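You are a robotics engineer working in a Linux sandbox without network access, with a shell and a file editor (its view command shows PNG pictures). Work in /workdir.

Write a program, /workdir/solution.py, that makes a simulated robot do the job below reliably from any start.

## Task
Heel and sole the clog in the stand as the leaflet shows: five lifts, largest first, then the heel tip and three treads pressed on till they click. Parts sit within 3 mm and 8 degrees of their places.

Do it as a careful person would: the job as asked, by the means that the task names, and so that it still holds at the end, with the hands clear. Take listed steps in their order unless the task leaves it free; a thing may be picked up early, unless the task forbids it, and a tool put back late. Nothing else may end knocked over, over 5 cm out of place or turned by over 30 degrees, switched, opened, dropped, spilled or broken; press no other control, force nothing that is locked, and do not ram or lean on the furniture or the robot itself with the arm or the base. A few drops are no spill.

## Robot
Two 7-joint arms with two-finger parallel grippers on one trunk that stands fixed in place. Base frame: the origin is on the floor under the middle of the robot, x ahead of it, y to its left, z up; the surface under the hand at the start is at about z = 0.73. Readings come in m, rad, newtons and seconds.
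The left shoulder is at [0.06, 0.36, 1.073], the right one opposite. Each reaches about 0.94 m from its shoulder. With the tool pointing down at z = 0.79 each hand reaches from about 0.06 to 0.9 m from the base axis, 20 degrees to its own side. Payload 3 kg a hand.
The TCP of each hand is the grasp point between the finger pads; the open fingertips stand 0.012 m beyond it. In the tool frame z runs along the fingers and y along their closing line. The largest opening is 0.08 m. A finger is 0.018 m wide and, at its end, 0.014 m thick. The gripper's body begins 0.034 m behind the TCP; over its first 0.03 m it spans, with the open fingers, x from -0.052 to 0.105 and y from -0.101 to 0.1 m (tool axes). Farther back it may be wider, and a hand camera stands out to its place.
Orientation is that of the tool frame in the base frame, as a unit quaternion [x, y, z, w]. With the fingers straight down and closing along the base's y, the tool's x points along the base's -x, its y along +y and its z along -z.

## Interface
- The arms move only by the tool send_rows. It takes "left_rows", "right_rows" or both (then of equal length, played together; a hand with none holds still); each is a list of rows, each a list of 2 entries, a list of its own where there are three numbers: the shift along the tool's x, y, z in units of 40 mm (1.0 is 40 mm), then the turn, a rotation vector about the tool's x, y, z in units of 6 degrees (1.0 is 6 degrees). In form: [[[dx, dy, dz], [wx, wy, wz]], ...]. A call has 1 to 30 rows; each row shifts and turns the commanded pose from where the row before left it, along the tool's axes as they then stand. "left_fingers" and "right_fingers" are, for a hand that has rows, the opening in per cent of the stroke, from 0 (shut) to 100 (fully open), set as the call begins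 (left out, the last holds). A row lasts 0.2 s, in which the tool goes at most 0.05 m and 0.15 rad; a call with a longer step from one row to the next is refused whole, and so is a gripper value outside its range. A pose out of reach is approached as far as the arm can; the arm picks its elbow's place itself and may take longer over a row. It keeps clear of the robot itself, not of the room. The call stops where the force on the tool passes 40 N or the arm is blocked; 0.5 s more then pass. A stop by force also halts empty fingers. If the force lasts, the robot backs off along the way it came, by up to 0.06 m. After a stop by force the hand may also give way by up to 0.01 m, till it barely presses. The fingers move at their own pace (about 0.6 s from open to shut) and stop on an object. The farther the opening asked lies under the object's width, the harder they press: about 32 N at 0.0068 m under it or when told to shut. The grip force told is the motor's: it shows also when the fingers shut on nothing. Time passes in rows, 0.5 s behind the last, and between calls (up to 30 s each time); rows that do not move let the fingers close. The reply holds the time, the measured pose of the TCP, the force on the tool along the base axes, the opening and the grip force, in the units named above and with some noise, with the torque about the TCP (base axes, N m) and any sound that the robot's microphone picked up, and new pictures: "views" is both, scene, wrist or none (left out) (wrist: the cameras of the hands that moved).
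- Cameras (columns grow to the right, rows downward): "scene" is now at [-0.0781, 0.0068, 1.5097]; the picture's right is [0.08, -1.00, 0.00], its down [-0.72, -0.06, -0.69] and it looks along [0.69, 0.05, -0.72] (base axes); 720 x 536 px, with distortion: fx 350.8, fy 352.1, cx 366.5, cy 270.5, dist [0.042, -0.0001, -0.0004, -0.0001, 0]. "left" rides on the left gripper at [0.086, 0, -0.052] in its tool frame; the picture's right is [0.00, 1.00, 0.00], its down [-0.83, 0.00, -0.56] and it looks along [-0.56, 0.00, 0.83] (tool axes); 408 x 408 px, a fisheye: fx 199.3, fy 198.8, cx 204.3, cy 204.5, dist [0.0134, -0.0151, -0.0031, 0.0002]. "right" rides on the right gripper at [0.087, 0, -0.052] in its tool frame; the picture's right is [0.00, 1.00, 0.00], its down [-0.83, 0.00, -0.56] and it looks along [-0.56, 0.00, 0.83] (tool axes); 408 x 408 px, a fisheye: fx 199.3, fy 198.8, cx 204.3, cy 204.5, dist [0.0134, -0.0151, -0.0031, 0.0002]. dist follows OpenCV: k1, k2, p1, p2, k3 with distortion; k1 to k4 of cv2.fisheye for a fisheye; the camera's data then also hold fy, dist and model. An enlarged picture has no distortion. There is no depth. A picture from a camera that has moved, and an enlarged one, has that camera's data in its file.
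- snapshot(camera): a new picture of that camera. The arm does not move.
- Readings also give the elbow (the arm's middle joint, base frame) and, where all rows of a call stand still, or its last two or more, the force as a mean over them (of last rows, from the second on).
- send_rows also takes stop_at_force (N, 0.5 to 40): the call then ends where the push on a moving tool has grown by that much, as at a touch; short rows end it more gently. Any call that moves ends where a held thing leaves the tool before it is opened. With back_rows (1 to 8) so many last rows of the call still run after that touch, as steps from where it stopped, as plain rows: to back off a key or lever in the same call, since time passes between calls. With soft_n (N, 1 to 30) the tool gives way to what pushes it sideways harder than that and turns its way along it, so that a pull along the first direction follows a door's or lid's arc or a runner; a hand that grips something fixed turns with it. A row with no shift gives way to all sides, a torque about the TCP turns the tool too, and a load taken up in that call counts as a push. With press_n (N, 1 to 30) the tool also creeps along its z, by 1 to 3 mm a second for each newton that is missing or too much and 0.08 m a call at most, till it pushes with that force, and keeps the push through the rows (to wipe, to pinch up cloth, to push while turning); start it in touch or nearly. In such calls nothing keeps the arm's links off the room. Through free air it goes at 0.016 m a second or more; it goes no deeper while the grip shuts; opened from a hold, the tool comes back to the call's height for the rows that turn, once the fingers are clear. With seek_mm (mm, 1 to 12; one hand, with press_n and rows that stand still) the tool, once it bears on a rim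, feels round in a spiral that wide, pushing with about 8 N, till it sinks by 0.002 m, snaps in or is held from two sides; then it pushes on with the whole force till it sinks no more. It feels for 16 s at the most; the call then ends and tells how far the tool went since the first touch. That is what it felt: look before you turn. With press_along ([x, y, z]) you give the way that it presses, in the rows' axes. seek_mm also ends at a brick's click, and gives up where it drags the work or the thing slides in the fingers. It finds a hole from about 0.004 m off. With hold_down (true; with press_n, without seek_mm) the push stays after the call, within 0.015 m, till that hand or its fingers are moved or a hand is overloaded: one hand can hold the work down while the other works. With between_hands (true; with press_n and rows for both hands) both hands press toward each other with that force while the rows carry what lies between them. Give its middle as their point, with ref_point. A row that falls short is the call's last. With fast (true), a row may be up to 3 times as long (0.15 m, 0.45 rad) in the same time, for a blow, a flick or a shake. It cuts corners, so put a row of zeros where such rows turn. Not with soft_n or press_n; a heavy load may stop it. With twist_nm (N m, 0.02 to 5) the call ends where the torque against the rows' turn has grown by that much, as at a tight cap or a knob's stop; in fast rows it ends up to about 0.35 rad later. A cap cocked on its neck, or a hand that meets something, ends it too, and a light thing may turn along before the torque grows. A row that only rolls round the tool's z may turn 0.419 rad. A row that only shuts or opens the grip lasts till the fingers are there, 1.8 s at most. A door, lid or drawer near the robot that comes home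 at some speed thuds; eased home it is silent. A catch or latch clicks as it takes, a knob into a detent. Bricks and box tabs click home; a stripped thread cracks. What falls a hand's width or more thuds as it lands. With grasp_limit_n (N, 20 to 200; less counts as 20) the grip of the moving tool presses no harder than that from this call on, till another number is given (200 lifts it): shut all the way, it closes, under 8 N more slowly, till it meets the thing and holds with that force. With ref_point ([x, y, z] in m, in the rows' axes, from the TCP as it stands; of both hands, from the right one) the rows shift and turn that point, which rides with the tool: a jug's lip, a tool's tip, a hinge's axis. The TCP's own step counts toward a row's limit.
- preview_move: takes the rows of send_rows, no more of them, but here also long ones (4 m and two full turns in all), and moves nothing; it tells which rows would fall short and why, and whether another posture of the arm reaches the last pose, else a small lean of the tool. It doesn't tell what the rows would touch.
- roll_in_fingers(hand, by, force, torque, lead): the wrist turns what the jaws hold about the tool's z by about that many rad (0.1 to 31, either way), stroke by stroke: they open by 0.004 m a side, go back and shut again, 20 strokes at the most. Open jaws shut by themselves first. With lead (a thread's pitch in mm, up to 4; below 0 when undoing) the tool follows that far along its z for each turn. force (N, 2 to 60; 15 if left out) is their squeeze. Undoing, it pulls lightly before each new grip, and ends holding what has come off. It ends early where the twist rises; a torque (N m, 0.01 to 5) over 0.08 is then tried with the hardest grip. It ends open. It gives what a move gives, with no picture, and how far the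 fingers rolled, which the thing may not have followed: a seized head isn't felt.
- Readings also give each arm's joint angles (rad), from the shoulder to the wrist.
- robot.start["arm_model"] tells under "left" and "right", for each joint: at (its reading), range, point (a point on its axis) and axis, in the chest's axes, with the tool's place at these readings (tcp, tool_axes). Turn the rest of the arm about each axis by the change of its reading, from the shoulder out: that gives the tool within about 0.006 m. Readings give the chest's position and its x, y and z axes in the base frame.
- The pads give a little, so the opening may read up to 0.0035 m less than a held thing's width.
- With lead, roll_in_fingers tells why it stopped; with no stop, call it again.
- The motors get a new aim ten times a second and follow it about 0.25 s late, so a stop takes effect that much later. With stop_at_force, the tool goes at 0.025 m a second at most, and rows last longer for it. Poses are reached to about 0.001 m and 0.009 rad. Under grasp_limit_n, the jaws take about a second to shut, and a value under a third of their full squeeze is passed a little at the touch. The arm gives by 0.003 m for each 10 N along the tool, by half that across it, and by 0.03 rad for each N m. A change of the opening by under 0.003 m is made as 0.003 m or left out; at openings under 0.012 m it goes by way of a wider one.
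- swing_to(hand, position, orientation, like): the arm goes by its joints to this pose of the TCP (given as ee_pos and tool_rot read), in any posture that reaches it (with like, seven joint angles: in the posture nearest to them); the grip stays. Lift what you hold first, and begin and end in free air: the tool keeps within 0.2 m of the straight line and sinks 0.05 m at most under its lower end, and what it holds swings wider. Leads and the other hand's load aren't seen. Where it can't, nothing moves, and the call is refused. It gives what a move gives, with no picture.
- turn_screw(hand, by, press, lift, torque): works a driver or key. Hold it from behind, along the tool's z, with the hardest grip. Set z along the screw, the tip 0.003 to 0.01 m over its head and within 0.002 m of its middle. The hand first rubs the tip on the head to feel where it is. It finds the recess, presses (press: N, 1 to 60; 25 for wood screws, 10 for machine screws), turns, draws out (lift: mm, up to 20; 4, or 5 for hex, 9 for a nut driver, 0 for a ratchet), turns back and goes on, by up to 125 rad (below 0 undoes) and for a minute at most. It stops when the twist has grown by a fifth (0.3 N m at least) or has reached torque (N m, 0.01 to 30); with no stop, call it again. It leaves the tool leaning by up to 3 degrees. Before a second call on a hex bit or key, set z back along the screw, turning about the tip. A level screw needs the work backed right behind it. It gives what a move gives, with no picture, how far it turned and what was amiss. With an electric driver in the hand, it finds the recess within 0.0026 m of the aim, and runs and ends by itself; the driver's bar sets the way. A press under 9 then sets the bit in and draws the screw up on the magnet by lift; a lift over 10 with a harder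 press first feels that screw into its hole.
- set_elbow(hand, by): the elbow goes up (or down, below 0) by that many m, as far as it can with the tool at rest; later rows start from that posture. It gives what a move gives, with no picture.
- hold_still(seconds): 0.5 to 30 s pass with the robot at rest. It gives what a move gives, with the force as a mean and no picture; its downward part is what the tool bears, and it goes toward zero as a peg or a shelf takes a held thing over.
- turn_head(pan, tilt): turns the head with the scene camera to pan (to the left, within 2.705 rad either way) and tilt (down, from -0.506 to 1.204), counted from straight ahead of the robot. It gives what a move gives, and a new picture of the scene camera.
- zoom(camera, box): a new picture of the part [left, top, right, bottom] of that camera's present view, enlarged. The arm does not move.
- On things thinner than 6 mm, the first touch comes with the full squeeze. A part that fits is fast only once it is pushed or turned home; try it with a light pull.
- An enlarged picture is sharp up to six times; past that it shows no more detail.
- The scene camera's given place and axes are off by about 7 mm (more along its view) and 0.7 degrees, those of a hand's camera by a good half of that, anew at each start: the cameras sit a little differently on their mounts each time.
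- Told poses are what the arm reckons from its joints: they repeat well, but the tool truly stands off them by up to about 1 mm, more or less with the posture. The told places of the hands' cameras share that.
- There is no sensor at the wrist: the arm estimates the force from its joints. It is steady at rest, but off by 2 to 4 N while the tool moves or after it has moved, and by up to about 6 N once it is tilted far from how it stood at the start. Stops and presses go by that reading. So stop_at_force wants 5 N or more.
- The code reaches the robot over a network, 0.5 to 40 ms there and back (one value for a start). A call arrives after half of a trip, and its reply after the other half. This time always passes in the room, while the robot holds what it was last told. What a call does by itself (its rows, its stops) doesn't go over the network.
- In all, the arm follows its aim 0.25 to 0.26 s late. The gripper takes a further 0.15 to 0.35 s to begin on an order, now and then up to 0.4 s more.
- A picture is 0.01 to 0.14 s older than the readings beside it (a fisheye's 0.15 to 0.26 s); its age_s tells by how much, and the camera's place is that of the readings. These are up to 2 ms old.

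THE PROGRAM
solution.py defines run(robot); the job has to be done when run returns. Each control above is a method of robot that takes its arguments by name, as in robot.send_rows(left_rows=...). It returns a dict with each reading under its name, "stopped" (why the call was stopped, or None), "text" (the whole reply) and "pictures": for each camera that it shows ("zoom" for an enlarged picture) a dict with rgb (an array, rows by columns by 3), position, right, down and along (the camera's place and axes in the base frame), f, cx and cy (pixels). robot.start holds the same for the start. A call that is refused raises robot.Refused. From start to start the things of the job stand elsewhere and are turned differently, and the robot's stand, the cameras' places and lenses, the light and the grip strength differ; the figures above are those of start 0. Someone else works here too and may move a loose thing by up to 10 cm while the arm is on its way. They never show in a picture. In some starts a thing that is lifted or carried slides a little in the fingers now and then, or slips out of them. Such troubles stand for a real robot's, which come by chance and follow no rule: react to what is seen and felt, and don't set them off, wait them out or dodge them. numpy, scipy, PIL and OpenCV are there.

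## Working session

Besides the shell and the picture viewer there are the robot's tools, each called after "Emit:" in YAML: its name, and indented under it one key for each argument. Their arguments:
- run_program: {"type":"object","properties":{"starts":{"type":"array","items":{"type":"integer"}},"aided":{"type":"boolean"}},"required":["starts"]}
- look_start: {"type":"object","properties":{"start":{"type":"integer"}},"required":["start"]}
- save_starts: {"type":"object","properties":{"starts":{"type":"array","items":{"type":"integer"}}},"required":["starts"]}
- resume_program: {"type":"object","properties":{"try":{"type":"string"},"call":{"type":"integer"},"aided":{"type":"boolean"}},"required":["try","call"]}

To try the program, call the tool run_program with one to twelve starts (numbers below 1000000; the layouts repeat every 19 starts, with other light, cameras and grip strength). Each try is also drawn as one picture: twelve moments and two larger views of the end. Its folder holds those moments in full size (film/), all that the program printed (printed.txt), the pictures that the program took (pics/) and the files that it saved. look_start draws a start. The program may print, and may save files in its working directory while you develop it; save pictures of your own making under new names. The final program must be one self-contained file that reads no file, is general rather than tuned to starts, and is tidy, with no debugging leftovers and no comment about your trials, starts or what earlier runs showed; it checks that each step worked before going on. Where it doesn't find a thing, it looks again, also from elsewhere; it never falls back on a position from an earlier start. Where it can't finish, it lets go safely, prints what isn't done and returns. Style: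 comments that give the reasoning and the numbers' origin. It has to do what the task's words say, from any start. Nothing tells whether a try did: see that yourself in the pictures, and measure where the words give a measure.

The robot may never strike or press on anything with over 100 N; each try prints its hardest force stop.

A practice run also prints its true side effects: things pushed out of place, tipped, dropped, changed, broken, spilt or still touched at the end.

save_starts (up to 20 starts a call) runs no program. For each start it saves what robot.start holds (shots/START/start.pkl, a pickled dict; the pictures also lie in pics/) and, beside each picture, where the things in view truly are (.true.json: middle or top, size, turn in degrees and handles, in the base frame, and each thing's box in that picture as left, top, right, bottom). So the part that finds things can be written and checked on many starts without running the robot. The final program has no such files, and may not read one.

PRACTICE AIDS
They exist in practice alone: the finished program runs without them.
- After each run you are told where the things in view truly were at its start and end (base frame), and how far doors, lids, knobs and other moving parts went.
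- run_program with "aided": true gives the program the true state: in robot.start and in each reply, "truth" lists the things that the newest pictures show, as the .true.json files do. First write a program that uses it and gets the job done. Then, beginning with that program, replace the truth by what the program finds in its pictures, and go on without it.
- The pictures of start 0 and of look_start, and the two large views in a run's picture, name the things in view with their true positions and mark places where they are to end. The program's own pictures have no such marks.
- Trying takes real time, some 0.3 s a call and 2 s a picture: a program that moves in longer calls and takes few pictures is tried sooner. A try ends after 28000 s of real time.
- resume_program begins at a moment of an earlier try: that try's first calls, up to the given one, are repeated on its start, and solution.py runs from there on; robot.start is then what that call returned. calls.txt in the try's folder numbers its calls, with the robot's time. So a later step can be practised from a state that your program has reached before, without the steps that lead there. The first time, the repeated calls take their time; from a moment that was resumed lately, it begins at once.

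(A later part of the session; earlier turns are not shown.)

```bash
cd /workdir; cat src/e_bench.py
```

```text
# ---------------------------------------------------------------------------------------------
# The bench: where the mat, the clog and the parts are, and how high everything stands
# ---------------------------------------------------------------------------------------------

CELL = 2.5
GRID_X, GRID_Y = np.arange(150, 1150, CELL), np.arange(-850, 850, CELL)
GRID = plane_grid(np.eye(4), GRID_X, GRID_Y, TABLE_Z + MAT_THICK / 2)
GRID_SHAPE = (len(GRID_X), len(GRID_Y))

LIKELY, SEEN, SURE = 0.3, 0.6, 0.85     # scores of a fit; the grain of wood or a shadow gets about 0.2
LYING = (10, 10, 1.0, 1, 1, 10)         # how far a part may lie off a guess: x, y, z and three turns
PROPPED = (10, 10, 10, 10, 10, 10)      # and one that has fallen on something


def disc(radius):
    return cv2.getStructuringElement(cv2.MORPH_ELLIPSE, (2 * int(round(radius / CELL)) + 1,) * 2)


def cells_of(points):
    cells = np.round((points - GRID[0])[:, :2] / CELL).astype(int)
    return np.clip(cells, 0, np.subtract(GRID_SHAPE, 1))


def heights_of(solids):
    """The top of the highest of some (solid, pose) over each cell of the grid; 0 where none is."""
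    heights = np.zeros(GRID_SHAPE, np.float32)
    for solid, where in solids:
        cells = cells_of(apply(where, solid.corners))
        window = tuple(slice(low, high + 1) for low, high in zip(cells.min(axis=0), cells.max(axis=0)))
        places = GRID.reshape(*GRID_SHAPE, 3)[window]
        tops = solid.top(where, places.reshape(-1, 3)[:, :2]).reshape(places.shape[:2])
        heights[window] = np.maximum(heights[window], tops)
    return heights


def on_grid(view):
    """A view's colours where it would see the bare bench."""
    return sample(view.lab, view.project(GRID).reshape(*GRID_SHAPE, 2))


def find_mat(view):
    """Roughly, the rectangle that is most teal inside and least around; None if there is none."""
    lab = on_grid(view)
    teal = (lab[..., 1] < -2.0) & (lab[..., 2] < 8) & view.sees(GRID).reshape(GRID_SHAPE)
    inner = tuple((2 * MAT.half[::-1] / CELL).astype(int))
    outer = tuple(((2 * MAT.half[::-1] + 80) / CELL).astype(int))
    best = (0.25, None)
    for yaw in range(-90, 90, 3):
        turn = cv2.getRotationMatrix2D((len(GRID_Y) / 2, len(GRID_X) / 2), -yaw, 1)
        turned = cv2.warpAffine(teal.astype(np.float32), turn, GRID_SHAPE[::-1])
        within, around = (cv2.boxFilter(turned, -1, size, normalize=False, borderType=cv2.BORDER_CONSTANT)
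                          for size in (inner, outer))
        _, score, _, cell = cv2.minMaxLoc((1.5 * within - 0.5 * around) / np.prod(inner))
        if score > best[0]:
            column, row = cv2.invertAffineTransform(turn) @ [*cell, 1]
            best = (score, pose(GRID_X[0] + row * CELL, GRID_Y[0] + column * CELL, TABLE_Z + MAT_THICK, yaw=yaw))
    return best[1]


class Relief:
    """How high things stand all over the bench, to keep the hand off them."""

    def __init__(self, heights):
        self.heights = heights
        self.grown = {margin: cv2.dilate(heights, disc(margin)) for margin in (2.5, 5.0, 10.0)}

    def depth(self, points, margin):
        """How far points would have to rise to be clear of all within margin of them."""
        return np.max(self.grown[margin][tuple(cells_of(points).T)] - points[:, 2])

    def clash(self, tool, opening, roomy=False, shut_to=np.inf):
        """How far the hand would have to rise from this pose to be clear, also while it shuts."""
        gaps = [opening, *np.arange(opening, min(shut_to, opening), -20)[1:]]
        finger = np.concatenate([FINGER_POINTS + [0, gap / 2, 0] for gap in gaps])
        return max(0.0, self.depth(apply(tool, np.r_[finger, finger * [1, -1, 1]]), 5.0 if roomy else 2.5) + 1.0,
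                   self.depth(apply(tool, HAND_POINTS), 10.0 if roomy else 5.0) + 3.0)

    def admits(self, arm, tool):
        """Whether an arm reaches a pose with its forearm clear."""
        return arm.reaches(tool) and self.depth(arm.forearm(tool), 10.0) < -8


class Bench:
    """All that is known of the bench."""

    def __init__(self):
        self.mat = self.clog = self.sample = None
        self.mounted = []
        self.spots = []                         # where something lies: {part: (pose, score)} each
        self.bare = np.zeros(GRID_SHAPE, bool)  # cells seen to bear nothing, or only a part
        self.pale = np.zeros(GRID_SHAPE, int)   # views that show a cell pale, less those that show it bare

    @property
    def unmounted(self):
        return [part for part in PARTS if part not in self.mounted]

    @property
    def loose(self):
        """The likeliest way to share the spots among the parts: {part: pose}."""
        parts = self.unmounted
        scores = np.array([[spot.get(part, (None, 0.0))[1] for part in parts] for spot in self.spots])
        pairs = zip(*linear_sum_assignment(scores.reshape(len(self.spots), len(parts)), maximize=True))
        return {parts[column]: self.spots[row][parts[column]][0] for row, column in pairs
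                if scores[row, column] > LIKELY}

    def ground(self, points):
        return self.mat[2, 3] - MAT_THICK * (MAT.beyond(self.mat, points) > 0)

    def rest(self, part, where, surface=None, nudge=0.0):
        """How a part lies at this place and heading, on the bare ground or on a map of heights.

        It rests on the facet, under its weight, of the hull of what is below it. With nudge, its
        weight is taken to act that much nearer to the low side."""
        flat = pose(*where[:2, 3], yaw=yaw_of(where))
        below = apply(flat, np.concatenate([share * part.rim for share in (1.0, 0.8, 0.55, 0.3)]))
        below[:, 2] = self.ground(below) if surface is None else surface[tuple(cells_of(below).T)]
        weight = apply(flat, part.centroid)
        weight[:2] += nudge * unit(np.sum((below - weight)[:, :2] * (below[:, 2:].mean() - below[:, 2:]), axis=0))
        planes = ConvexHull(np.r_[below, [weight]]).equations
        planes = planes[planes[:, 2] > 0.01]
        plane = planes[np.argmin(-(planes @ [*weight[:2], 0, 1]) / planes[:, 2])]
        height = -(plane @ [*where[:2, 3], 0, 1]) / plane[2]
        tilt = np.degrees(np.arccos(min(1.0, plane[2]))) * unit(np.cross(UP, plane[:3]))
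        return pose(*where[:2, 3], height, *tilt) @ pose(yaw=yaw_of(where))

    def stacked(self):
        """The mounted parts, as blockers."""
        return [(part.solid, self.clog @ part.seat, 1.0) for part in self.mounted]

    def blockers(self):
        """Both clogs with all that is on them."""
        return [(solid, self.clog, 1.5) for solid in CLOG.body + CLOG.stand] + self.stacked() \
            + [(solid, self.sample, 1.5) for solid in SAMPLE.body if self.sample is not None]

    def surface(self, without=None):
        """The heights of all known things but one part; 0 between them."""
        fixed = [blocker[:2] for blocker in self.blockers()] + [(solid, self.clog) for solid in CLOG.pins]
        return heights_of(fixed + [(part.solid, where) for part, where in self.loose.items() if part is not without])

    # -- finding things ------------------------------------------------------------------------

    def chart(self, overviews, views):
        """Find the mat's edges, the finished clog, the bare ground and the parts."""
        rough = find_mat(overviews[0])
        rough = at_height(self.mat if rough is None else rough, self.clog[2, 3])
        self.mat, _ = fit(MAT, rough, views, (20, 20, 0.05, 0.02, 0.02, 5), self.blockers(), (25, 12, 6, 3, 2))
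        self.find_sample(overviews, views)
        self.spots = []
        for view in views:
            self.note_bare(view)
        self.find_parts(views, self.mat[:3, 3], np.inf)

    def guesses(self, shape, views):
        """Likely poses of a clog on the mat, best first: lying along it, then turned any way."""
        along = [yaw_of(self.mat) + side + off for side in (90, -90) for off in range(-9, 10, 3)]
        for yaws in (along, range(0, 360, 3)):
            hits = [search(view, [shape], pose(*tile), 30, yaws, 3.0)[0]
                    for tile in plane_grid(self.mat, np.arange(-120, 121, 60), np.arange(-300, 301, 60))
                    for view in views if view.sees(tile[None])[0]]
            yield [where for _, _, where in sorted(hits, key=lambda hit: -hit[0])]

    def find_clog(self, arm, views):
        """Find the clog in the first of an arm's views, and calibrate its camera on all of them."""
        uncalibrated, known = arm.mount, [] if self.clog is None else [self.clog]
        for guesses in itertools.chain([known], self.guesses(CLOG, views[:1])):
            for self.clog in guesses[:5]:
                self.clog, score = calibrate(arm, views, self.clog, self.stacked())
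                if score > SEEN:
                    return True
                arm.mount = uncalibrated
        return False

    def find_sample(self, overviews, views):
        """Find the finished clog. If that fails, it remains as ground that was never seen bare."""
        self.sample = None
        for guesses in self.guesses(SAMPLE, overviews):
            guesses = [guess for guess in guesses if apart(guess, self.clog)[0] > 90][:20]
            fits = [fit(SAMPLE, guess, self.best_views(views, guess[:3, 3] + 50 * UP, 5),
                        (10, 10, 0.3, 0.2, 0.2, 5), self.blockers(), (6, 4, 2.5)) for guess in guesses]
            where, score = max(fits, key=lambda result: result[1])
            if score > 0.55:
                self.sample = where
                return

    def best_views(self, views, place, count):
        """The views that show a place largest, most from above and least hidden."""
        ring = circle(place + 5 * UP, 35, np.arange(0, 360, 30))[0]
        blockers = self.blockers()
        worth = [view.sees(ring, blockers).mean() ** 2 * view.scale(place) * unit(view.eye - place)[2] ** 2
                 for view in views]
        return [views[index] for index in np.argsort(worth)[::-1][:count] if worth[index] > 0.08]

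    def likely_poses(self, part, view, near, radius):
        """Where a part may lie in the plane of near. A tread looks much the same either way round."""
        hits = search(view, [part], near, radius, range(0, 360, 10), 1.5, self.blockers())
        turned = next(hit for hit in hits if apart(hit[2], hits[0][2])[1] > 150)
        return [where for score, _, where in (hits[0], turned) if score > hits[0][0] - 0.15]

    def match(self, part, views, near, radius):
        """The best fit of a part lying on the ground within radius of a pose: (pose, score)."""
        guesses = []
        # A part that is about to tip over the mat's edge may lie flat or not.
        for where, nudge in itertools.product(self.likely_poses(part, views[0], near, radius), (-4, 4)):
            sight = views[0].eye - where[:3, 3]
            rise = self.rest(part, where, nudge=nudge)[2, 3] - where[2, 3]
            guess = self.rest(part, pose(*sight * rise / sight[2]) @ where, nudge=nudge)
            if all(apart(guess, other)[1] > 2 for other in guesses):
                guesses.append(guess)
        return max((fit_part(part, guess, views, LYING, self.blockers()) for guess in guesses), key=score_of)

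    def match_propped(self, part, view, near):
        """The best fit, in a close view, of a part that lies at any slope and either way up."""
        slopes = [tilt * pose(yaw=yaw)[:3, 0] for tilt, step in ((0, 360), (15, 60), (30, 45)) for yaw in range(0, 360, step)]
        guesses = [where for slope in slopes for where in self.likely_poses(part, view, pose(*near[:3, 3], *slope), 15)]
        fits, blockers = [], self.blockers()
        for side in (np.eye(4),) if part.is_lift else (np.eye(4), TURN_OVER):
            rough = sorted((fit(part, guess @ side, [view], PROPPED, blockers) for guess in guesses), key=score_of)
            for (where, _), reaches in itertools.product(rough[-3:], ((1.2, 0.8, 0.8), (2.5, 1.5, 1.2, 0.8))):
                where, score = fit_part(part, where, [view], PROPPED, blockers, reaches=reaches)
                # Set nearer or farther, the next size of lift looks much the same.
                off = abs(apply(where, THICK / 2 * UP)[2] - apply(near, THICK / 2 * UP)[2])
                fits.append((where, score - 0.05 - 0.015 * max(0.0, off - 4)))
        return max(fits, key=score_of)

    def identify(self, views, near, radius):
        """How well each part fits what lies at a place: {part: (pose, score)}."""
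        fits = {part: self.match(part, views, near, radius) for part in self.unmounted}
        if views[0].enlarged and max(map(score_of, fits.values())) < SURE:
            fits = {part: max(fits[part], self.match_propped(part, views[0], near), key=score_of) for part in fits}
        return fits

    def likely_places(self, parts, views, frames, reach):
        """Where one of the parts may lie within reach of one of the frames, best first."""
        blockers, leaflet, hits = self.blockers(), self.leaflet(), []
        for frame in frames:
            for view in self.best_views(views, frame[:3, 3], 2):
                found = search(view, parts, frame, reach, range(0, 360, 15), 2.0, blockers)
                hits += [(score * contrast(part, where, [view], blockers), where)
                         for score, part, where in found[:len(parts) + 3]
                         if score > 0.4 and not leaflet[tuple(cells_of(where[None, :3, 3])[0])]]
        return [where for _, where in sorted(hits, key=lambda hit: -hit[0])]

    def find_parts(self, views, centre, radius):
        """Search the ground within radius of centre, and note the spots where a part may lie."""
        frames = [pose(*place[:2], self.ground(place[None])[0]) for place in
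                  plane_grid(self.mat, np.arange(-330, 271, 60), np.arange(-540, 541, 60))]
        # Parts that hang over the mat's edge slope by 7 to 23 degrees.
        frames += [self.mat @ pose(*place, *14 * along) for place, along in zip(MAT.rim[::7], MAT.tangents[::7])]
        frames = [frame for frame in frames if np.linalg.norm(frame[:2, 3] - centre[:2]) < radius]
        places = []
        for where in self.likely_places(self.unmounted, views, frames, 30):
            if len(places) < len(self.unmounted) + 5 and all(apart(where, other)[0] > 25 for other in places):
                places.append(where)
        for where in places:
            if best := self.best_views(views, where[:3, 3], 3):
                self.forget(where)
                self.spots.append(self.identify(best, where, 12))

    def find_fallen(self, part, views, centre, radius):
        """Note the spots where a part may lie on top of something: a clog, the stand, another part."""
        ground, surface = self.ground(GRID).reshape(GRID_SHAPE), self.surface(without=part)
        near_things = (cv2.dilate(surface, disc(22)) > 0)[::6, ::6]
        places = GRID.reshape(*GRID_SHAPE, 3)[::6, ::6][near_things]
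        frames = [self.rest(part, pose(*place), np.maximum(ground, surface)) for place in places
                  if np.linalg.norm(place[:2] - centre[:2]) < radius]
        fits = [fit_part(part, where, best, PROPPED, self.blockers())
                for where in self.likely_places([part], views, [frame for frame in frames if tilt_of(frame) < 45], 12)[:60]
                if (best := self.best_views(views, where[:3, 3], 3))]
        others = [where for other, where in self.loose.items() if other is not part]
        noted = []
        for where, score in sorted(fits, key=score_of, reverse=True):
            if len(noted) < 4 and all(apart(where, other)[0] > 14 for other in others + noted):
                noted.append(where)
                self.spots.append({part: (where, score)})

    def forget(self, where):
        """Strike out what was thought to lie at this place."""
        self.spots = [spot for spot in self.spots if apart(max(spot.values(), key=score_of)[0], where)[0] > 20]

    def confirm(self, fits):
        """Note what has been seen at a spot from close by. This outweighs every guess from afar."""
        part = max(fits, key=lambda candidate: score_of(fits[candidate]))
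        where, best = fits[part]
        self.forget(where)
        # Where two parts fit about as well, the other spots decide.
        self.spots.append({rival: (lying, 2 + score) for rival, (lying, score) in fits.items()
                           if score > max(SEEN, best - 0.06)})
        self.bare |= cv2.dilate(heights_of([(part.solid, where)]), disc(8)) > 0

    # -- what stands in the hand's way ---------------------------------------------------------

    def note_bare(self, view):
        """Note where a view shows the colour of the mat or the table that belongs there."""
        lab = on_grid(view).reshape(-1, 3)
        hue = lab[:, 1:] / (lab[:, :1] + 16)                # the same in light and shade
        beyond, seen = MAT.beyond(self.mat, GRID), view.sees(GRID)
        seen[seen] = ~hidden(view.eye, GRID[seen], view.blockers + self.blockers())
        in_front = GRID[:, 0] < self.mat[0, 3]
        samples = [hue[seen & (beyond < -5)], hue[seen & in_front & (beyond > 5) & (beyond < 150)]]
        if min(map(len, samples)) < 500:
            return
        mat, table = (np.median(colours, axis=0) for colours in samples)
        odd = np.linalg.norm(hue - np.where(beyond[:, None] < 0, mat, table), axis=1) / np.linalg.norm(mat - table)
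        bare = seen & (odd < 0.45)
        # The brown pictures on the leaflet are islands.
        patches = cv2.connectedComponents(bare.reshape(GRID_SHAPE).astype(np.uint8))[1]
        bare = np.isin(patches, np.unique(patches.ravel()[bare & (in_front | (beyond < 12))]))
        self.bare |= bare
        self.pale += (seen & ~in_front & (beyond > 5) & (np.linalg.norm(hue, axis=1) < 0.2)).reshape(GRID_SHAPE)
        self.pale -= bare

    def leaflet(self):
        """The cells from the foot of the leaflet on: the only pale, wide thing behind the mat."""
        pale = cv2.morphologyEx((self.pale > 0).astype(np.uint8), cv2.MORPH_OPEN, np.ones((2, 40)))
        return np.maximum.accumulate(pale, axis=0) > 0

    def relief(self, without=None):
        unknown = ~self.bare & (cv2.dilate(self.surface(), disc(8)) == 0)
        unknown = cv2.morphologyEx(unknown.astype(np.uint8), cv2.MORPH_OPEN, disc(5)) > 0
        # The leaflet leans back at 63 degrees and is 265 mm high; nothing else reaches 90 mm.
        leaflet = self.leaflet()
        heights = self.ground(GRID).reshape(GRID_SHAPE) + np.where(
            leaflet, np.minimum(2.0 * CELL * leaflet.cumsum(axis=0) + 10, 275), 90 * unknown)
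        return Relief(np.maximum(heights, self.surface(without)).astype(np.float32))

    def free_places(self, start):
        """Level places with room for the hand all round, by the length of the way from start to the clog."""
        def room(blocked):
            return CELL * cv2.distanceTransform((~blocked).astype(np.uint8), cv2.DIST_L2, 5)

        raised = self.relief().heights - self.ground(GRID).reshape(GRID_SHAPE)
        mat_edge = abs(MAT.beyond(self.mat, GRID)).reshape(GRID_SHAPE) < CELL
        free = (room((raised > 1) | mat_edge) > 62) & (room(raised > 30) > 125)
        places = GRID.reshape(*GRID_SHAPE, 3)[::8, ::8][free[::8, ::8]]
        places[:, 2] = self.ground(places)
        return places[np.argsort(sum(np.linalg.norm(places - end, axis=1) for end in (start, self.clog[:3, 3])))]
```

```bash
cd /workdir; sed -n 1,290p src/f_job.py
```

```text
# ---------------------------------------------------------------------------------------------
# The job
# ---------------------------------------------------------------------------------------------

TRAVEL_Z = TABLE_Z + 160            # a carried part then clears the finished heel by 40 mm
TIP_GAP = 2.5                       # the fingertips stay this far above a part's underside
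RELEASE = 8.0                       # the fingers open by this much to let go
EMPTY = 25.0                        # jaws that shut to less hold no part: squeezed, a tread is 27 mm
MEETING = (400, 0, TABLE_Z + 300)   # where the two hands meet, clear of clogs and leaflet
APPROACH = 22.0                     # from this far off, the fingers close in on a part
OBLIQUE, DETOUR = 15, 30            # costs of a grip that isn't square, and of having to grip anew


def raised(matrix, by):
    return pose(z=by) @ matrix


def short_of(where, stance, by):
    """A tool pose on the straight way to a stance on a part's face."""
    return where @ pose(z=-by * np.sign(stance[2, 2])) @ stance


def upside_down(grip):
    return grip[2, 2] > 0


@functools.cache
def grips(part):
    """Ways to take a part: (cost, the tool's pose in the part's frame, the width between the jaws).

    Only square grips will do to mount it. Where there is no room for one, any grip that friction
    holds will do to bring it into the open."""
    ways = [(2 * index, hand_down(x, 0, 0, yaw)) for index, (x, yaw) in enumerate(part.grips)]
    ways += [(OBLIQUE + abs(aside), hand_down(*part.centroid, yaw) @ pose(x=aside))
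             for yaw in range(0, 360, 5) for aside in (0, -5, 5, -10, 10)]
    result = []
    for cost, frame in ways:
        rim, outward = apply(inverse(frame), part.rim), part.outward @ frame[:3, :3]
        between = np.flatnonzero(abs(rim[:, 0]) < 9)
        touched = between[[rim[between, 1].argmin(), rim[between, 1].argmax()]]
        # Where the edge of a pad bears on a slanting side, it tends to squeeze the part out.
        slant = np.max(np.degrees(np.arcsin(abs(outward[touched, 0]))) * (abs(rim[touched, 0]) > 7.4))
        # Contacts that do not face each other turn it.
        (x, y, _), (other_x, other_y, _) = rim[touched]
        skew = np.degrees(np.arctan(abs((x - other_x) / (y - other_y))))
        if slant < 22:
            width = np.ptp(rim[abs(rim[:, 0]) < 11, 1])
            for lean in (0, 10, -10, 20, -20, 30, 40, 50):
                lowest = FINGER_TIP * np.cos(np.radians(lean)) + 9 * np.sin(np.radians(abs(lean)))
                grip = raised(frame @ pose(y=rim[touched, 1].mean(), about_y=lean), lowest + TIP_GAP)
                result.append((cost + (slant + skew / 2) / 2 * (cost >= OBLIQUE) + 0.6 * abs(lean), cost < OBLIQUE, grip, width))
    return result


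def is_square(part, grip):
    return not upside_down(grip) and any(
        abs(wrap(yaw_of(grip) - yaw)) < 6 and np.hypot(grip[0, 3] - x, grip[1, 3]) < 8 for x, yaw in part.grips)


def beside(tool):
    """The pose from which the camera sees, past the held part, the posts that it is to go on."""
    return at_height(pose(*-45 * unit(tool[:3, 0] * [1, 1, 0])) @ tool, TRAVEL_Z)


class Cobbler:
    """Works through the job with one arm at a time."""

    def __init__(self, robot):
        self.robot = robot
        self.arms = [Arm(robot, "left"), Arm(robot, "right")]
        self.arm = self.arms[0]                 # the one at work; the other is parked
        self.bench = Bench()
        self.grip = None                        # the tool's pose in the frame of the part it holds
        self.surveyed = False
        self.disturbed = None                   # where something went wrong, till it is looked at
        self.tried = []                         # tool poses in which the present part was gone for

    # -- getting about -------------------------------------------------------------------------

    def go(self, *poses):
        if not self.arm.move(*poses):
            raise Trouble(self.arm.reading["stopped"])

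    def rise(self):
        if self.arm.aim[2, 3] < TRAVEL_Z - 2:
            self.go(at_height(self.arm.aim, TRAVEL_Z))

    def travel(self, goal):
        """Rise and cross over to a pose, drawing back from the leaflet if the hand must turn near it."""
        self.rise()
        arm, relief = self.arm, self.bench.clog is not None and self.bench.relief()
        for back in (pose(x=-distance) for distance in (0, 80, 160)):
            route = [back @ arm.aim] + arm.turning_path(back @ arm.aim, back @ goal) + [goal]
            if not relief or all(relief.clash(tool, STROKE) == 0 for tool in route[1:-2]):
                break
        self.go(*route)

    def park(self):
        """Draw the hand back in front of its shoulder, out of the other's way and of the head's view."""
        self.travel(hand_down(380, 480 * self.arm.outward, TABLE_Z + 270, 180))

    def use(self, arm):
        if arm is not self.arm:
            self.park()
            self.arm = arm

    def overlook(self, place, z=TRAVEL_Z, heading=None):
        """Bring a hand camera as nearly over a place as can be. False if none gets there."""
        relief, blockers, options = self.bench.relief(), self.bench.blockers(), []
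        ring = circle(place + THICK * UP, 25, np.arange(0, 360, 30))[0]
        for arm, yaw, back, lean in itertools.product(self.arms, range(0, 360, 30), (80, 40, 0), (0, 20)):
            tool = hand_down(*place[:2], z, yaw) @ pose(x=-back, about_y=lean)
            turn = arm.twist(tool) - arm.twist(arm.aim) if heading is None else 5 * wrap(yaw - heading)
            cost = abs(turn) / 10 - back / 2 + lean + arm.stretch(tool) / 8 + 15 * (arm is not self.arm)
            if arm.reaches(tool):
                veiled = heading is None and hidden((tool @ arm.mount)[:3, 3], ring, blockers).mean()
                options.append((cost + 150 * veiled, arm, tool))
        for _, arm, tool in sorted(options, key=lambda option: option[0]):
            if relief.clash(tool, STROKE, roomy=True) == 0:
                self.use(arm)
                self.travel(tool)
                return True
        return False

    # -- looking -------------------------------------------------------------------------------

    def find_mat(self):
        for pan, tilt in ((0.0, 0.8), (0.5, 0.8), (-0.5, 0.8), (0.0, 0.5), (0.0, 1.1)):
            mat = find_mat(View(self.robot.turn_head(pan=pan, tilt=tilt)["pictures"]["scene"]))
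            if mat is not None:
                return mat
        raise Trouble("the mat is not to be seen")

    def tour(self, arm, shift):
        """Views of an arm's half of the mat: an overview, two from the front, two from behind the clog."""
        self.use(arm)
        views = []
        for x, y, z, yaw in ((-60, 60, 1040, 180), (-150, 130, 950, 180), (-150, 360, 950, 180),
                             (-10, 360, 950, 0), (-10, 110, 950, 0)):
            tool = self.bench.mat @ hand_down(x + shift, arm.outward * (y + shift), z - self.bench.mat[2, 3], yaw)
            while arm.stretch(tool) > 695:
                tool = pose(*5 * unit((arm.shoulder - tool[:3, 3]) * [1, 1, 0])) @ tool
            if arm.reaches(tool):
                self.travel(tool)
                views.append(arm.look())
        find_pads(arm, views)
        return views

    def survey(self, shift):
        """Calibrate both hand cameras and find everything afresh. Returns the views."""
        bench = self.bench
        if bench.mat is None:
            bench.mat = self.find_mat()
        right, left = (self.tour(arm, shift) for arm in self.arms[::-1])
        if not (bench.find_clog(self.arms[0], left) or bench.find_clog(self.arms[1], right)):
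            bench.mat = bench.clog = None
            return []
        for arm, views in ((self.arms[1], right), (self.arms[0], left)):
            bench.clog, _ = calibrate(arm, views, bench.clog, bench.stacked())
        bench.chart(left[:1] + right[:1], left + right)
        self.surveyed = True
        return left + right

    def look_round(self, place):
        """Look at the bench round a place from four sides. Returns the views."""
        views = []
        for heading in (180, 270, 0, 90):
            if self.overlook(place + 80 * pose(yaw=heading)[:3, 0], TRAVEL_Z + 60, heading):
                views.append(self.arm.look())
                self.bench.note_bare(views[-1])
        self.bench.find_parts(views, place, 190)
        return views

    def searches(self, part):
        """Search ever more widely for a part, with a pause after each search."""
        bench = self.bench
        place, self.disturbed = self.disturbed, None
        if self.surveyed and place is None and part in bench.loose:
            place = bench.loose[part][:3, 3]
            yield
        if self.surveyed and place is not None:
            views = self.look_round(place)
            yield
            bench.find_fallen(part, views, place, 190)
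            yield
        for shift in (0, 40, -40):
            if views := self.survey(shift):
                yield
                bench.find_fallen(part, views, bench.mat[:3, 3], np.inf)
                yield

    def inspect(self, near):
        """See from close by what lies at a place. Returns how well each part fits it."""
        bench, fits = self.bench, {}
        if self.overlook(near[:3, 3]):
            view = self.arm.look_at(apply(near, box((-38, 38), (-38, 38), (THICK / 2,))), 0)
            fits = bench.identify([view], near, 12)
            found = max(fits, key=lambda candidate: fits[candidate][1]); DBG('inspect',self.wanted.name,{p.name:round(f[1],2) for p,f in fits.items() if f[1]>.25},fits[found][0],view,found)
        bench.forget(near)
        if any(score > SEEN for _, score in fits.values()):
            bench.confirm(fits)
        return fits

    def locate(self, part):
        """The pose of a loose part, as just seen from close by."""
        bench = self.bench
        self.wanted = part; DBG('locate',part.name,'')
        for _ in self.searches(part):
            for _ in range(8):
                if part in bench.loose:
                    fits = self.inspect(bench.loose[part])
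                    if part in fits and bench.loose.get(part) is fits[part][0]:
                        return bench.loose[part]
        raise NotFound("it is not to be seen")

    def find_posts(self, part):
        """Measure anew where the clog is, as this arm sees it in this posture, round a part's posts."""
        bench, arm = self.bench, self.arm
        window = box(part.seat[0, 3] + np.array([-32, 32]), (-36, 36), (part.seat[2, 3], PIN_TOP))
        view = arm.look_at(apply(bench.clog, window), 0)
        blockers = bench.stacked() + [(part.solid, view.tool @ inverse(self.grip), 2.0)]
        clog, score = max((fit(CLOG, bench.clog, [view], (2, 2, 0.4, 0.1, 0.1, 0.5), blockers, reaches)
                           for reaches in ((3.0, 2.0, 1.2, 0.8), (8.0, 5.0, 3.0, 2.0, 1.2, 0.8))), key=score_of)
        DBG('posts',part.name,(difference(bench.clog,clog).round(2),round(score,2)),clog,view,CLOG)
        self.surveyed = score > 0.5
        if self.surveyed:
            bench.clog = clog
        return self.surveyed

    def measure_grip(self, part, widely=True):
        """See how the part really sits in the fingers. False if that is not clear."""
        arm = self.arm
        view = arm.look_at(apply(arm.tool @ inverse(self.grip), part.solid.corners), 9)
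        if arm.opening < EMPTY:
            raise Trouble("it is not in the fingers")
        grip, score = fit_held(part, view, self.grip, widely)
        DBG('grip',part.name,(difference(inverse(self.grip),inverse(grip)).round(2),round(score,2),round(arm.opening,1)),view.tool@inverse(grip),view,part)
        if score > SEEN:
            self.grip = grip
        return score > SEEN

    # -- picking up and setting down -----------------------------------------------------------

    def seating(self, arm, part, grip, width, relief):
        """The tool's pose for letting go of a part on the clog; None if this grip won't do."""
        tool = self.bench.clog @ part.seat @ grip
        if tilt_of(tool) > 14 or not is_square(part, grip) or not (arm.reaches(tool) and arm.reaches(beside(tool))):
            return None
        # The palm meets the pins before the first lifts are down. They slide the rest of the way.
        rise = relief.clash(tool, width + RELEASE)
        return raised(tool, rise) if rise <= (PIN_TOP - THICK - part.seat[2, 3] if part.is_lift else 2.5) else None

    def plans(self, part, where):
        """The grasps that have room, best first: (cost, arm, grip, opening, shift along the jaws).

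        With the jaws wider, the hand can stand to one side; they then draw the part to their middle."""
        relief = self.bench.relief(without=part)
        side = TURN_OVER if where[2, 2] < 0 else np.eye(4)
        untried = sorted(((cost + abs(aside) / 2 + 12 * (not roomy) + DETOUR * (not square), square, side @ grip, width, aside, roomy)
                          for cost, square, grip, width in grips(part)
                          for aside in (0, -8, 8, -16, 16) for roomy in (True, False)), key=lambda way: way[0])
        found = []
        for cost, square, grip, width, aside, roomy in untried:
            # The cost of a way can only grow when it is tried, so no later one beats these.
            found.sort(key=lambda plan: plan[0])
            while found and found[0][0] <= cost:
                yield found.pop(0)
            stance, opening = grip @ pose(y=aside), width + 2 * abs(aside) + (11 if roomy else 7)
            tool = where @ stance
            if opening > STROKE or not (arms := [arm for arm in self.arms if relief.admits(arm, tool)]):
                continue
            # About half the part's thickness must stay between the pads.
            if (rise := relief.clash(tool, opening, roomy, width)) > 3.0 \
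                    or relief.clash(short_of(where, stance, APPROACH), opening) > 0:
                continue
            grip = inverse(where) @ raised(where @ grip, rise)
            cost += 3 * rise + 25 * sum(np.all(np.less(apart(tool, earlier), (12, 25))) for earlier in self.tried)
            for arm in arms:
                detour = square and not upside_down(grip) and self.seating(arm, part, grip, width, relief) is None
                found.append((cost + DETOUR * detour + 3 * (arm is not self.arm)
                              + max(0, arm.stretch(tool) - 670) / 4, arm, grip, opening, aside))
        yield from sorted(found, key=lambda plan: plan[0])

    def seize(self, arm, part, where, stance):
        """Close in on a part and shut the fingers on it. Returns the tool's pose in its frame."""
        if not arm.feel(short_of(where, stance, APPROACH), 5.0):
            raise Trouble("the hand met something on its way")
        # A last look, for someone may have moved it meanwhile.
```

```bash
cd /workdir; sed -n 291,540p src/f_job.py; cat dev/rec.py; cat dev/lib.py
```

```text
        view = arm.look_at(apply(where, part.solid.corners))
        seen, score = fit(part, where, [view], (3, 3, 1, 1.5, 1.5, 5), self.bench.blockers())
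        DBG('last',part.name,(difference(where,seen).round(2),round(score,2)),seen,view,part)
        if score < 0.5 or apart(where, seen)[0] > 5:
            raise Trouble("it has moved")
        level = pose(*(seen - where)[:3, 3]) @ where @ pose(yaw=difference(where, seen)[5])
        if not (arm.feel(short_of(level, stance, 14), 4.0) and arm.feel(level @ stance, 2.0)) \
                and apart(level @ stance, arm.tool)[0] > 3:
            raise Trouble("the fingers met something beside it")
        arm.grip(0)
        if arm.opening < EMPTY:
            raise Trouble("the fingers shut on nothing")
        return inverse(seen) @ arm.tool

    def pick(self, part):
        where = self.locate(part)
        for _, arm, grip, opening, aside in itertools.islice(self.plans(part, where), 30):
            stance = grip @ pose(y=aside)
            above = at_height(short_of(where, stance, APPROACH), TRAVEL_Z)
            if arm.previews_well(above, where @ stance):
                break
        else:
            raise Trouble("there is no room for the hand round it")
        DBG('plan',part.name,(arm.side,'cost',round(_),'yaw',round(yaw_of(grip)),'tilt',round(tilt_of(grip)),round(opening),aside,grip[:3,3].round(1)))
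        self.use(arm)
        arm.grip(opening)
        self.travel(above)
        self.tried.append(where @ stance)
        self.grip = self.seize(arm, part, where, stance) @ pose(y=-aside)
        self.bench.forget(where)
        self.go(raised(arm.aim, 20))
        self.rise()
        self.measure_grip(part)

    def turn_over(self, part):
        """Pass a part that lay upside down to the other hand, which takes it by its top."""
        giver, (taker,) = self.arm, (arm for arm in self.arms if arm is not self.arm)
        self.park()
        homes = [(arm, arm.aim, arm.joints) for arm in (giver, taker)]
        # The two pairs of fingers close across each other, and the cameras stand either side of upright.
        _, _, stance, width = min((way for way in grips(part) if abs(way[2][:3, 1] @ self.grip[:3, 1]) < 0.4),
                                  key=lambda way: way[0])
        x, y = stance[:2, 0] + self.grip[:2, 0]
        where = pose(*MEETING, about_x=-90 * taker.outward) @ pose(yaw=-90 * taker.outward - np.degrees(np.arctan2(y, x)))
        try:
            taker.grip(width + 14)
            if not (giver.swing(where @ self.grip, giver.joints) and taker.swing(short_of(where, stance, 70), taker.joints)):
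                raise Trouble("the hands do not get together")
            self.measure_grip(part)
            grip = self.seize(taker, part, giver.tool @ inverse(self.grip), stance)
            giver.grip(giver.opening + RELEASE + 2)
            self.arm, self.grip = taker, grip
        finally:
            if self.arm is giver:
                taker.grip(width + 14)
            for arm, home, joints in sorted(homes, key=lambda entry: entry[0] is self.arm):
                if tilt_of(arm.aim) > 10 and not (arm.move(arm.aim @ pose(z=-50)) and arm.swing(home, joints)):
                    arm.swing(home, joints)
        self.measure_grip(part)

    def let_go(self):
        self.arm.grip(self.arm.opening + RELEASE + 2)
        self.grip = None
        self.rise()

    def set_down(self, part):
        """Lay the held part flat in an open place, if possible so that it can be taken with a square grip."""
        arm, relief = self.arm, self.bench.relief()
        heading = yaw_of(arm.tool @ inverse(self.grip))
        side = TURN_OVER if upside_down(self.grip) else np.eye(4)
        places = self.bench.free_places(arm.tool[:3, 3])
        for limit, place, turn in itertools.product((DETOUR, np.inf), places, (0, 45, -45, 90, -90)):
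            where = pose(*place, yaw=heading + turn) @ side
            tool = where @ self.grip
            if relief.admits(arm, tool) and (rise := relief.clash(tool, arm.opening + RELEASE)) < 15 \
                    and next(self.plans(part, where), [np.inf])[0] < limit:
                break
        else:
            raise Trouble("there is no free place to lay it")
        DBG('setdown',part.name,(place,turn,rise))
        self.travel(at_height(tool, TRAVEL_Z))
        if arm.feel(raised(tool, rise + 12), 5.0):
            arm.feel(raised(tool, rise), 1.5)
        if arm.opening < EMPTY:
            raise Trouble("it is not in the fingers")
        self.bench.confirm({part: (where, 1.0)})
        self.let_go()

    # -- mounting ------------------------------------------------------------------------------

    def mount(self, part, seek):
        """Put the held part on its posts and let go. False if its grip does not allow that."""
        arm, bench, relief = self.arm, self.bench, self.bench.relief()
        over = (PIN_TOP if part in HEEL_PARTS else STUD_TOP) - part.seat[2, 3]

        def lifted(by):
            return raised(bench.clog @ part.seat @ self.grip, by)

        def goal():
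            return self.seating(arm, part, self.grip, arm.opening, relief)

        def on_top():
            # The posts' tapered ends go 3.5 mm or more into a socket before they bind.
            return arm.tool[2, 3] > lifted(over - 2.2)[2, 3] and not arm.clicked

        if goal() is None:
            return False
        arm.clicked = False
        self.travel(beside(lifted(0)))
        if not (self.measure_grip(part) and self.find_posts(part)) or goal() is None:
            return False
        self.go(at_height(lifted(0), TRAVEL_Z), lifted(over + 8))
        if not self.measure_grip(part, widely=False):
            raise Trouble("it has shifted in the fingers")
        if (end := goal()) is None:
            return False
        self.go(lifted(over + 2.5))
        arm.settle(lifted(over + 2.5))
        arm.feel(lifted(over - 6), 1.2)
        DBG('touch',part.name,(difference(lifted(0),arm.tool).round(2),over,arm.clicked))
        if on_top() and seek:
            arm.press(10, seek_mm=5)
            DBG('seek',part.name,(difference(lifted(0),arm.tool).round(2),arm.reading['text'][:300]))
        if on_top():
            raise Trouble("it sits on top of its posts")
        if part.is_lift:
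            arm.feel(at_height(arm.aim, end[2, 3] + 0.5), 3.0)
        else:
            arm.press_till_click()
        DBG('down',part.name,(difference(lifted(0),arm.tool).round(2),arm.clicked,arm.reading[arm.side+'_ft_force']))
        if arm.opening < EMPTY:
            raise Trouble("it is not in the fingers")
        self.let_go()
        return True

    def seen_on_seat(self, part):
        """How far the part is off its place on the clog (six numbers); None if it is not there."""
        seat = self.bench.clog @ part.seat
        view = self.arm.look_at(apply(seat, part.solid.corners), 12)
        fits = [fit(part, raised(seat, z), [view], (1, 1, 2, 2, 2, 3), reaches=reaches)
                for z in (0, 3, 6, 10, 15) for reaches in ((1.2, 0.8, 0.8), (3.0, 2.0, 1.2, 0.8))]
        where, score = max(fits, key=lambda result: result[1] - 0.01 * apart(seat, result[0])[0])
        DBG('seat',part.name,(difference(seat,where).round(2),round(score,2)),where,view,part)
        off = difference(seat, where)
        return off if score > SEEN and np.linalg.norm(off[:2]) < 3 else None

    def fell_into_place(self, part):
        """Whether a part that has just slipped out has dropped onto its posts."""
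        seat = (self.bench.clog @ part.seat)[:3, 3]
        over_it = np.linalg.norm((self.disturbed - seat)[:2]) < 25
        return over_it and self.overlook(seat) and self.seen_on_seat(part) is not None

    def press_home(self, part):
        """Press a part down with the fingertips; on a lift they stand either side of the pins."""
        arm = self.arm
        stances = [self.bench.clog @ part.seat @ hand_down(2 * (part in HEEL_PARTS), 0, THICK + FINGER_TIP, yaw) for yaw in (0, 180)]
        tool = min(stances, key=lambda stance: abs(arm.twist(stance)))
        arm.grip(14 if part.is_lift else 0)
        self.travel(at_height(tool, TRAVEL_Z))
        if arm.feel(raised(tool, 15), 4.0):
            arm.feel(raised(tool, -1), 1.5)
        if part.is_lift:
            arm.press(10)
        else:
            arm.press_till_click()
        DBG('pressed',part.name,(difference(tool,arm.tool).round(2),arm.clicked))
        self.rise()
        arm.grip(60)

    def secure(self, part):
        """Make sure that a part is home: by its click, or, for a lift, by where it lies."""
        for pressed in (False, True):
            off = self.seen_on_seat(part)
            # The task allows 3 mm and 8 degrees; the picture is good to a third of that.
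            lies_well = off is not None and np.linalg.norm(off[:3]) < 2.2 and np.linalg.norm(off[3:]) < 5
            if self.arm.clicked or lies_well and (part.is_lift or pressed):
                return
            if pressed or off is None:
                raise Trouble("it is not on its place")
            self.press_home(part)

    def recover(self):
        """After a mishap: keep what is still held, or else open the hand, and get clear."""
        arm = self.arm
        if self.grip is not None:
            arm.grip(0)
            if arm.opening < EMPTY:
                self.grip = None
                DBG('LOST','',arm.tool[:3,3].round())
        if self.grip is None:
            self.disturbed = arm.tool[:3, 3]
            arm.grip(max(arm.opening + RELEASE, 40))
        self.rise()

    def deliver(self, part, mishaps):
        """Take the held part to the clog. False if it had to be laid down for a new grip instead."""
        if mishaps < 3 and upside_down(self.grip):
            self.turn_over(part)
        if mishaps < 3 and self.mount(part, seek=mishaps > 0):
            return True
        self.set_down(part)
        return False

    def fit_on(self, part):
        """Fetch a part and put it on, in as many tries as it reasonably takes."""
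        self.tried, mishaps, slipped = [], 0, False
        for _ in range(14):
            try:
                placed, slipped = slipped and self.fell_into_place(part), False
                if self.grip is None and not placed:
                    self.pick(part)
                    mishaps = 0
                if placed or self.deliver(part, mishaps):
                    self.secure(part)
                    self.bench.mounted.append(part)
                    self.disturbed = None
                    return
            except NotFound:
                raise
            except Trouble as trouble:
                print(f"{part.name}: {trouble}; trying again")
                held = self.grip is not None
                self.recover()
                mishaps, slipped = mishaps + 1, held and self.grip is None
        raise Trouble("it could not be put on")

    def work(self):
        for self.arm in self.arms:
            self.park()
        for part in PARTS:
            try:
                self.fit_on(part)
            except Trouble as trouble:
                print(f"{part.name}: {trouble}")
                if self.grip is not None:
                    self.set_down(part)
                break
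        self.park()


def run(robot):
    cobbler = Cobbler(robot)
    try:
        cobbler.work()
    except (Trouble, robot.Refused) as trouble:
        print("Stopped:", trouble)
    left = ", ".join(part.name for part in cobbler.bench.unmounted)
    print("Not done: " + left if left else "Done: all nine parts are on the clog.")


# ---- development wrapper: records every call --------------------------------------------------
import pickle as _pickle, cv2 as _cv2
class _Rec:
    def __init__(s, robot):
        s._r = robot; s.Refused = robot.Refused; s._f = open('rec.pkl', 'wb'); s.start = robot.start; s.n = 0
        s._put('start', {}, robot.start)
    def _put(s, name, kw, rep):
        rep = dict(rep)
        if rep.get('pictures'):
            rep['pictures'] = {k: dict(p, rgb=_cv2.imencode('.png', p['rgb'], [_cv2.IMWRITE_PNG_COMPRESSION, 1])[1]) for k, p in rep['pictures'].items()}
        _pickle.dump((name, kw, rep), s._f); s._f.flush()
    def __getattr__(s, name):
        def call(**kw):
            rep = s.last = getattr(s._r, name)(**kw); s._put(name, kw, rep); s.n += 1
            if rep.get('stopped') or rep.get('heard'): _log('   [%d] %s: stopped=%s heard=%s' % (s.n, name, (rep.get('stopped') or '')[:110], rep.get('heard')))
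            return rep
        return call
_run = run
def run(robot):
    global REC
    REC = _Rec(robot)
    _run(REC)

def DBG(tag,name,info,where=None,view=None,shape=None):
    np.set_printoptions(precision=2,suppress=True,linewidth=200)
    _log('[%d] %s %s %s'%(REC.n,tag,name,str(info).replace('array','').replace('np.float64','')))
    if view is not None:
        with open('dbg.pkl','ab') as f: _pickle.dump(dict(n=REC.n,tag=tag,name=name,where=where,camera=view.camera,tool=view.tool,opening=view.opening,side=view.arm.side,mount=view.arm.mount),f)
        im=np.ascontiguousarray(view.lens['rgb'][:,:,::-1]); pts=apply(where,shape.contour(apply(inverse(where),view.eye),view.scale(where[:3,3])>3)[0])
        for u,v in view.project(pts[view.sees(pts,())]): cv2.circle(im,(int(round(u*16)),int(round(v*16))),14,(255,0,255),-1,cv2.LINE_AA,4)
        cv2.imwrite('d%03d_%s.jpg'%(REC.n,tag),im)

def SQ(part,grip,arm):
    w=arm.tool@inverse(grip); v=arm.look_at(apply(w,part.solid.corners),7)
    DBG('shut',part.name,arm.opening,v.tool@inverse(grip),v,part)

def _log(t):
    with open('log.txt','a') as f: f.write(t+'\n')
_print=print
def print(*a):
    t=' '.join(map(str,a)); _log('PRINT '+t)
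    if 'ot done' in t: _print(t)

_insp=Cobbler.inspect
def _i(k,near):
    f=_insp(k,near)
    for t in (REC.last.get('truth') or []):
        if t['name'].replace(' heel lift',' lift').replace('black ','')==k.wanted.name:
            _log('      truth %s rel %s tilt %s'%(np.round(1000*np.array(t['centre'])),apply(inverse(k.bench.clog),1000*np.array(t['centre'])).round(),t.get('tilt')))
    return f
Cobbler.inspect=_i
import glob, pickle, json, time, sys
import numpy as np, cv2
np.set_printoptions(precision=2, suppress=True, linewidth=170)
exec(compile(''.join(open(f).read() for f in sorted(glob.glob('/workdir/src/*.py'))), 'src', 'exec'))
def DBG(*a): pass
def load(run):
    f=open(f'/workdir/runs/{run}/rec.pkl','rb'); out=[]
    while True:
        try: n,kw,rep=pickle.load(f)
        except EOFError: break
        for p in (rep.get('pictures') or {}).values(): p['rgb']=cv2.imdecode(p['rgb'],1)
        out.append((n,kw,rep))
    return out
class FakeRobot:
    def __init__(s,start): s.start=start
def replay(run):
    """returns arms, list of (index, view), truth"""
    calls=load(run); r=FakeRobot(calls[0][2]); arms={s:Arm(r,s) for s in('left','right')}; views=[]
    for i,(n,kw,rep) in enumerate(calls):
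        if 'left_ee_pos' in rep:
            for a in arms.values(): a.reading=rep
        for k,p in (rep.get('pictures') or {}).items():
            cam=kw.get('camera',k)
            v=View(p,arms.get(cam)); v.i=i; v.kind=k; v.cam=cam; views.append(v)
    return arms,views,calls
NAMES={'largest heel lift':'largest lift','large heel lift':'large lift','medium heel lift':'medium lift','small heel lift':'small lift','smallest heel lift':'smallest lift','black heel tip':'heel tip'}
def truth(start): return json.load(open('/workdir/dev/truth.json'))[str(start%19)]
def true_clog(T):
    for k,dx,dy in (('unfinished wooden clog',0,0),('iron shoe stand',0,0),('teal work mat',55,0),('finished wooden clog',127,-225)):
        if k in T: t=T[k]; c=t['centre']; return pose(1000*c[0]-dx,1000*c[1]-dy,736,yaw=t['yaw'])
def true_part(T,p):
    t=T[p.name]; c=1000*np.array(t['centre']); return pose(c[0],c[1],c[2]-5,yaw=t['yaw'])@pose(*-p.middle)
def draw(view,items,scale=2,crop=None):
    im=np.ascontiguousarray(view.lens['rgb'][:,:,::-1]); im=cv2.resize(im,None,fx=scale,fy=scale,interpolation=cv2.INTER_CUBIC)
    for it in items:
        if len(it)==3:
            shape,where,col=it
            pts,_=shape.contour(apply(inverse(where),view.eye),view.scale(where[:3,3])>3); pts=apply(where,pts)
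        else: pts,col=it
        ok=view.sees(pts,())
        for u,v in (view.project(pts[ok])+0.5)*scale-0.5: cv2.circle(im,(int(round(u*16)),int(round(v*16))),12,col,-1,cv2.LINE_AA,4)
    return im
def sheet(ims,cols,size,out='/workdir/pics/m.png'):
    rows=(len(ims)+cols-1)//cols; W=np.zeros((rows*size,cols*size,3),np.uint8)
    for i,im in enumerate(ims):
        s=size/max(im.shape[:2]); im=cv2.resize(im,None,fx=s,fy=s,interpolation=cv2.INTER_AREA)[:size,:size]
        W[i//cols*size:i//cols*size+im.shape[0],i%cols*size:i%cols*size+im.shape[1]]=im
    cv2.imwrite(out,W)
def calibrated(s):
    arms,views,calls=replay(f'010_start{s}'); T=truth(s); c=true_clog(T); clogs={}
    for side,a in arms.items():
        vs=[v for v in views[3:] if v.cam==side]; wide=[v for v in vs if v.kind!='zoom']
        find_pads(a,wide)
        clogs[side],ag=calibrate(a,wide,c,())
    return arms,views[3:],clogs,T
def surveyed(s,parts=True):
    arms,views,calls=replay(f'010_start{s}'); T=truth(s)
    b=Bench(); b.mat=find_mat(views[0])
    wide={k:[v for v in views[3:] if v.kind!='zoom' and v.cam==k] for k in arms}
    for k,a in arms.items(): find_pads(a,wide[k])
    b.find_clog(arms['left'],wide['left']); calibrate(arms['right'],wide['right'],b.clog,())
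    allv=wide['left']+wide['right']
    b.mat,ag=fit(MAT,at_height(find_mat(allv[0]),b.clog[2,3]),allv,(20,20,.05,.02,.02,5),b.blockers(),(25,12,6,3,2))
    b.find_sample([wide['left'][0],wide['right'][0]],allv)
    for v in allv: b.note_bare(v)
    if parts: b.find_parts(allv,b.mat[:3,3],1000)
    else: b.spots=[{p:(b.rest(p,true_part(T,p)),.8)} for p in PARTS]
    return arms,allv,b,T
def relief_image(r):
    return cv2.applyColorMap(np.clip((r.grown[2.5]-725)*2,0,255).astype(np.uint8),cv2.COLORMAP_JET)[::-1,::-1]
def recal(run,start,upto=29):
    arms,views,calls=replay(run); T=truth(start); c=true_clog(T)
    for side in ('left','right','left'):
        a=arms[side]; vs=[v for v in views[3:] if v.cam==side and v.i<upto and v.kind!='zoom']
        if np.allclose(a.mount,a.told_mount): find_pads(a,vs)
        c,ag=calibrate(a,vs,c,())
    return arms,{v.i:v for v in views},calls,c
def wire(solid,where,n=25):
    h=ConvexHull(solid.corners); out=[]
    for i,(s,nb) in enumerate(zip(h.simplices,h.neighbors)):
        for k in range(3):
            if nb[k]>i and h.equations[i,:3]@h.equations[nb[k],:3]<0.98:
                a,b=[h.points[s[j]] for j in range(3) if j!=k]; out.append(np.linspace(a,b,int(np.linalg.norm(a-b)/1.5)+2))
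    return apply(where,np.concatenate(out))
class _A: pass
BYNAME={p.name:p for p in PARTS}
def dbg(run,want=lambda d:True):
    """debug entries with their views"""
    f=open(f'/workdir/runs/{run}/dbg.pkl','rb'); ds=[]
    while True:
        try: ds.append(pickle.load(f))
        except EOFError: break
    ds=[d for d in ds if want(d)]; need={d['n'] for d in ds}
    f=open(f'/workdir/runs/{run}/rec.pkl','rb'); i=0; pics={}
    while True:
        try: n,kw,rep=pickle.load(f)
        except EOFError: break
        if i in need:
            p=list(rep['pictures'].values())[0]; p['rgb']=cv2.imdecode(p['rgb'],1); pics[i]=(p,rep.get('truth'))
        i+=1
    for d in ds:
        p,t=pics[d['n']]; a=_A(); a.mount=d['mount']; a.told_mount=np.eye(4); a.tool=d['tool']; a.opening=d['opening']; a.side=d['side']
        v=View(p,a); v.tool=d['tool']; v.blockers=hand_blockers(v.tool,v.opening); d['view']=v; d['run']=run; d['part']=BYNAME.get(d['name'])
        d['truth']={NAMES.get(x['name'],x['name']):x for x in t or []}
    return ds
def bench_of(run):
    """the bench as the survey of this run left it"""
    import os
    f=open(f'/workdir/runs/{run}/rec.pkl','rb'); calls=[]
    while sum(n=='snapshot' for n,_,_ in calls)<10:
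        n,kw,rep=pickle.load(f)
        for p in (rep.get('pictures') or {}).values(): p['rgb']=cv2.imdecode(p['rgb'],1)
        calls.append((n,kw,rep))
    r=FakeRobot(calls[0][2]); arms={s:Arm(r,s) for s in('left','right')}; wide={'left':[],'right':[]}; b=Bench()
    for n,kw,rep in calls:
        if 'left_ee_pos' in rep:
            for a in arms.values(): a.reading=rep
        if n=='turn_head': b.mat=find_mat(View(rep['pictures']['scene']))
        if n=='snapshot': wide[kw['camera']].append(View(rep['pictures'][kw['camera']],arms[kw['camera']]))
    cache=f'/tmp/bench_{run}.pkl'
    if os.path.exists(cache):
        d,m=pickle.load(open(cache,'rb')); b.__dict__.update(d); b.spots=[{BYNAME[k]:v for k,v in s.items()} for s in b.spots]
        for k in arms: arms[k].mount=m[k]
    else:
        for k,a in arms.items(): find_pads(a,wide[k])
        b.find_clog(arms['left'],wide['left'])
        for k in('right','left'): b.clog,_=calibrate(arms[k],wide[k],b.clog,())
        b.chart(wide['left'][:1]+wide['right'][:1],wide['left']+wide['right'])
        pickle.dump((dict(b.__dict__,spots=[{k.name:v for k,v in s.items()} for s in b.spots]),{k:a.mount for k,a in arms.items()}),open(cache,'wb'))
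    return b,arms,wide['left']+wide['right'],calls[0][2]
def drops(s):
    ds=dbg(f'019_start{s}',lambda d:d['tag'] in('wide','mid','close'))
    for name,g in itertools.groupby(ds,key=lambda d:d['name']):
        g=list(g); T=[d['truth'][name] for d in g if name in d['truth']][-1]
        yield BYNAME[name],T,{t:[d['view'] for d in g if d['tag']==t] for t in('wide','mid','close')}
SAMPLES={int(k):pose(*(1000*np.array(T['finished wooden clog']['centre'][:2])),736,yaw=T['finished wooden clog']['yaw']) for k,T in json.load(open('/workdir/dev/truth.json')).items() if 'finished wooden clog' in T}
def inspections(runs):
    for f in sorted(sum((glob.glob(f'/workdir/runs/{r}/dbg.pkl') for r in runs),[])):
        run=f.split('/')[-2]; s=int(run.split('start')[1]); T=truth(s); c=true_clog(T)
        for d in dbg(run,lambda d:d['tag']=='inspect'):
            b=Bench(); b.clog=c; b.mat=pose(*(c[:3,3]+[55,0,0])); v=d['view']
            b.mounted=[] if run.startswith('019') else PARTS[:PARTS.index(d['part'])]
            near=pose(*d['where'][:3,3]); true=None; b.sample=SAMPLES[s%19] if s%19 in SAMPLES else None
            for p in b.unmounted:
                if p.name in d['truth'] and np.linalg.norm(1000*np.array(d['truth'][p.name]['centre'])-near[:3,3])<14: true=p
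            yield run,d,b,near,true
```

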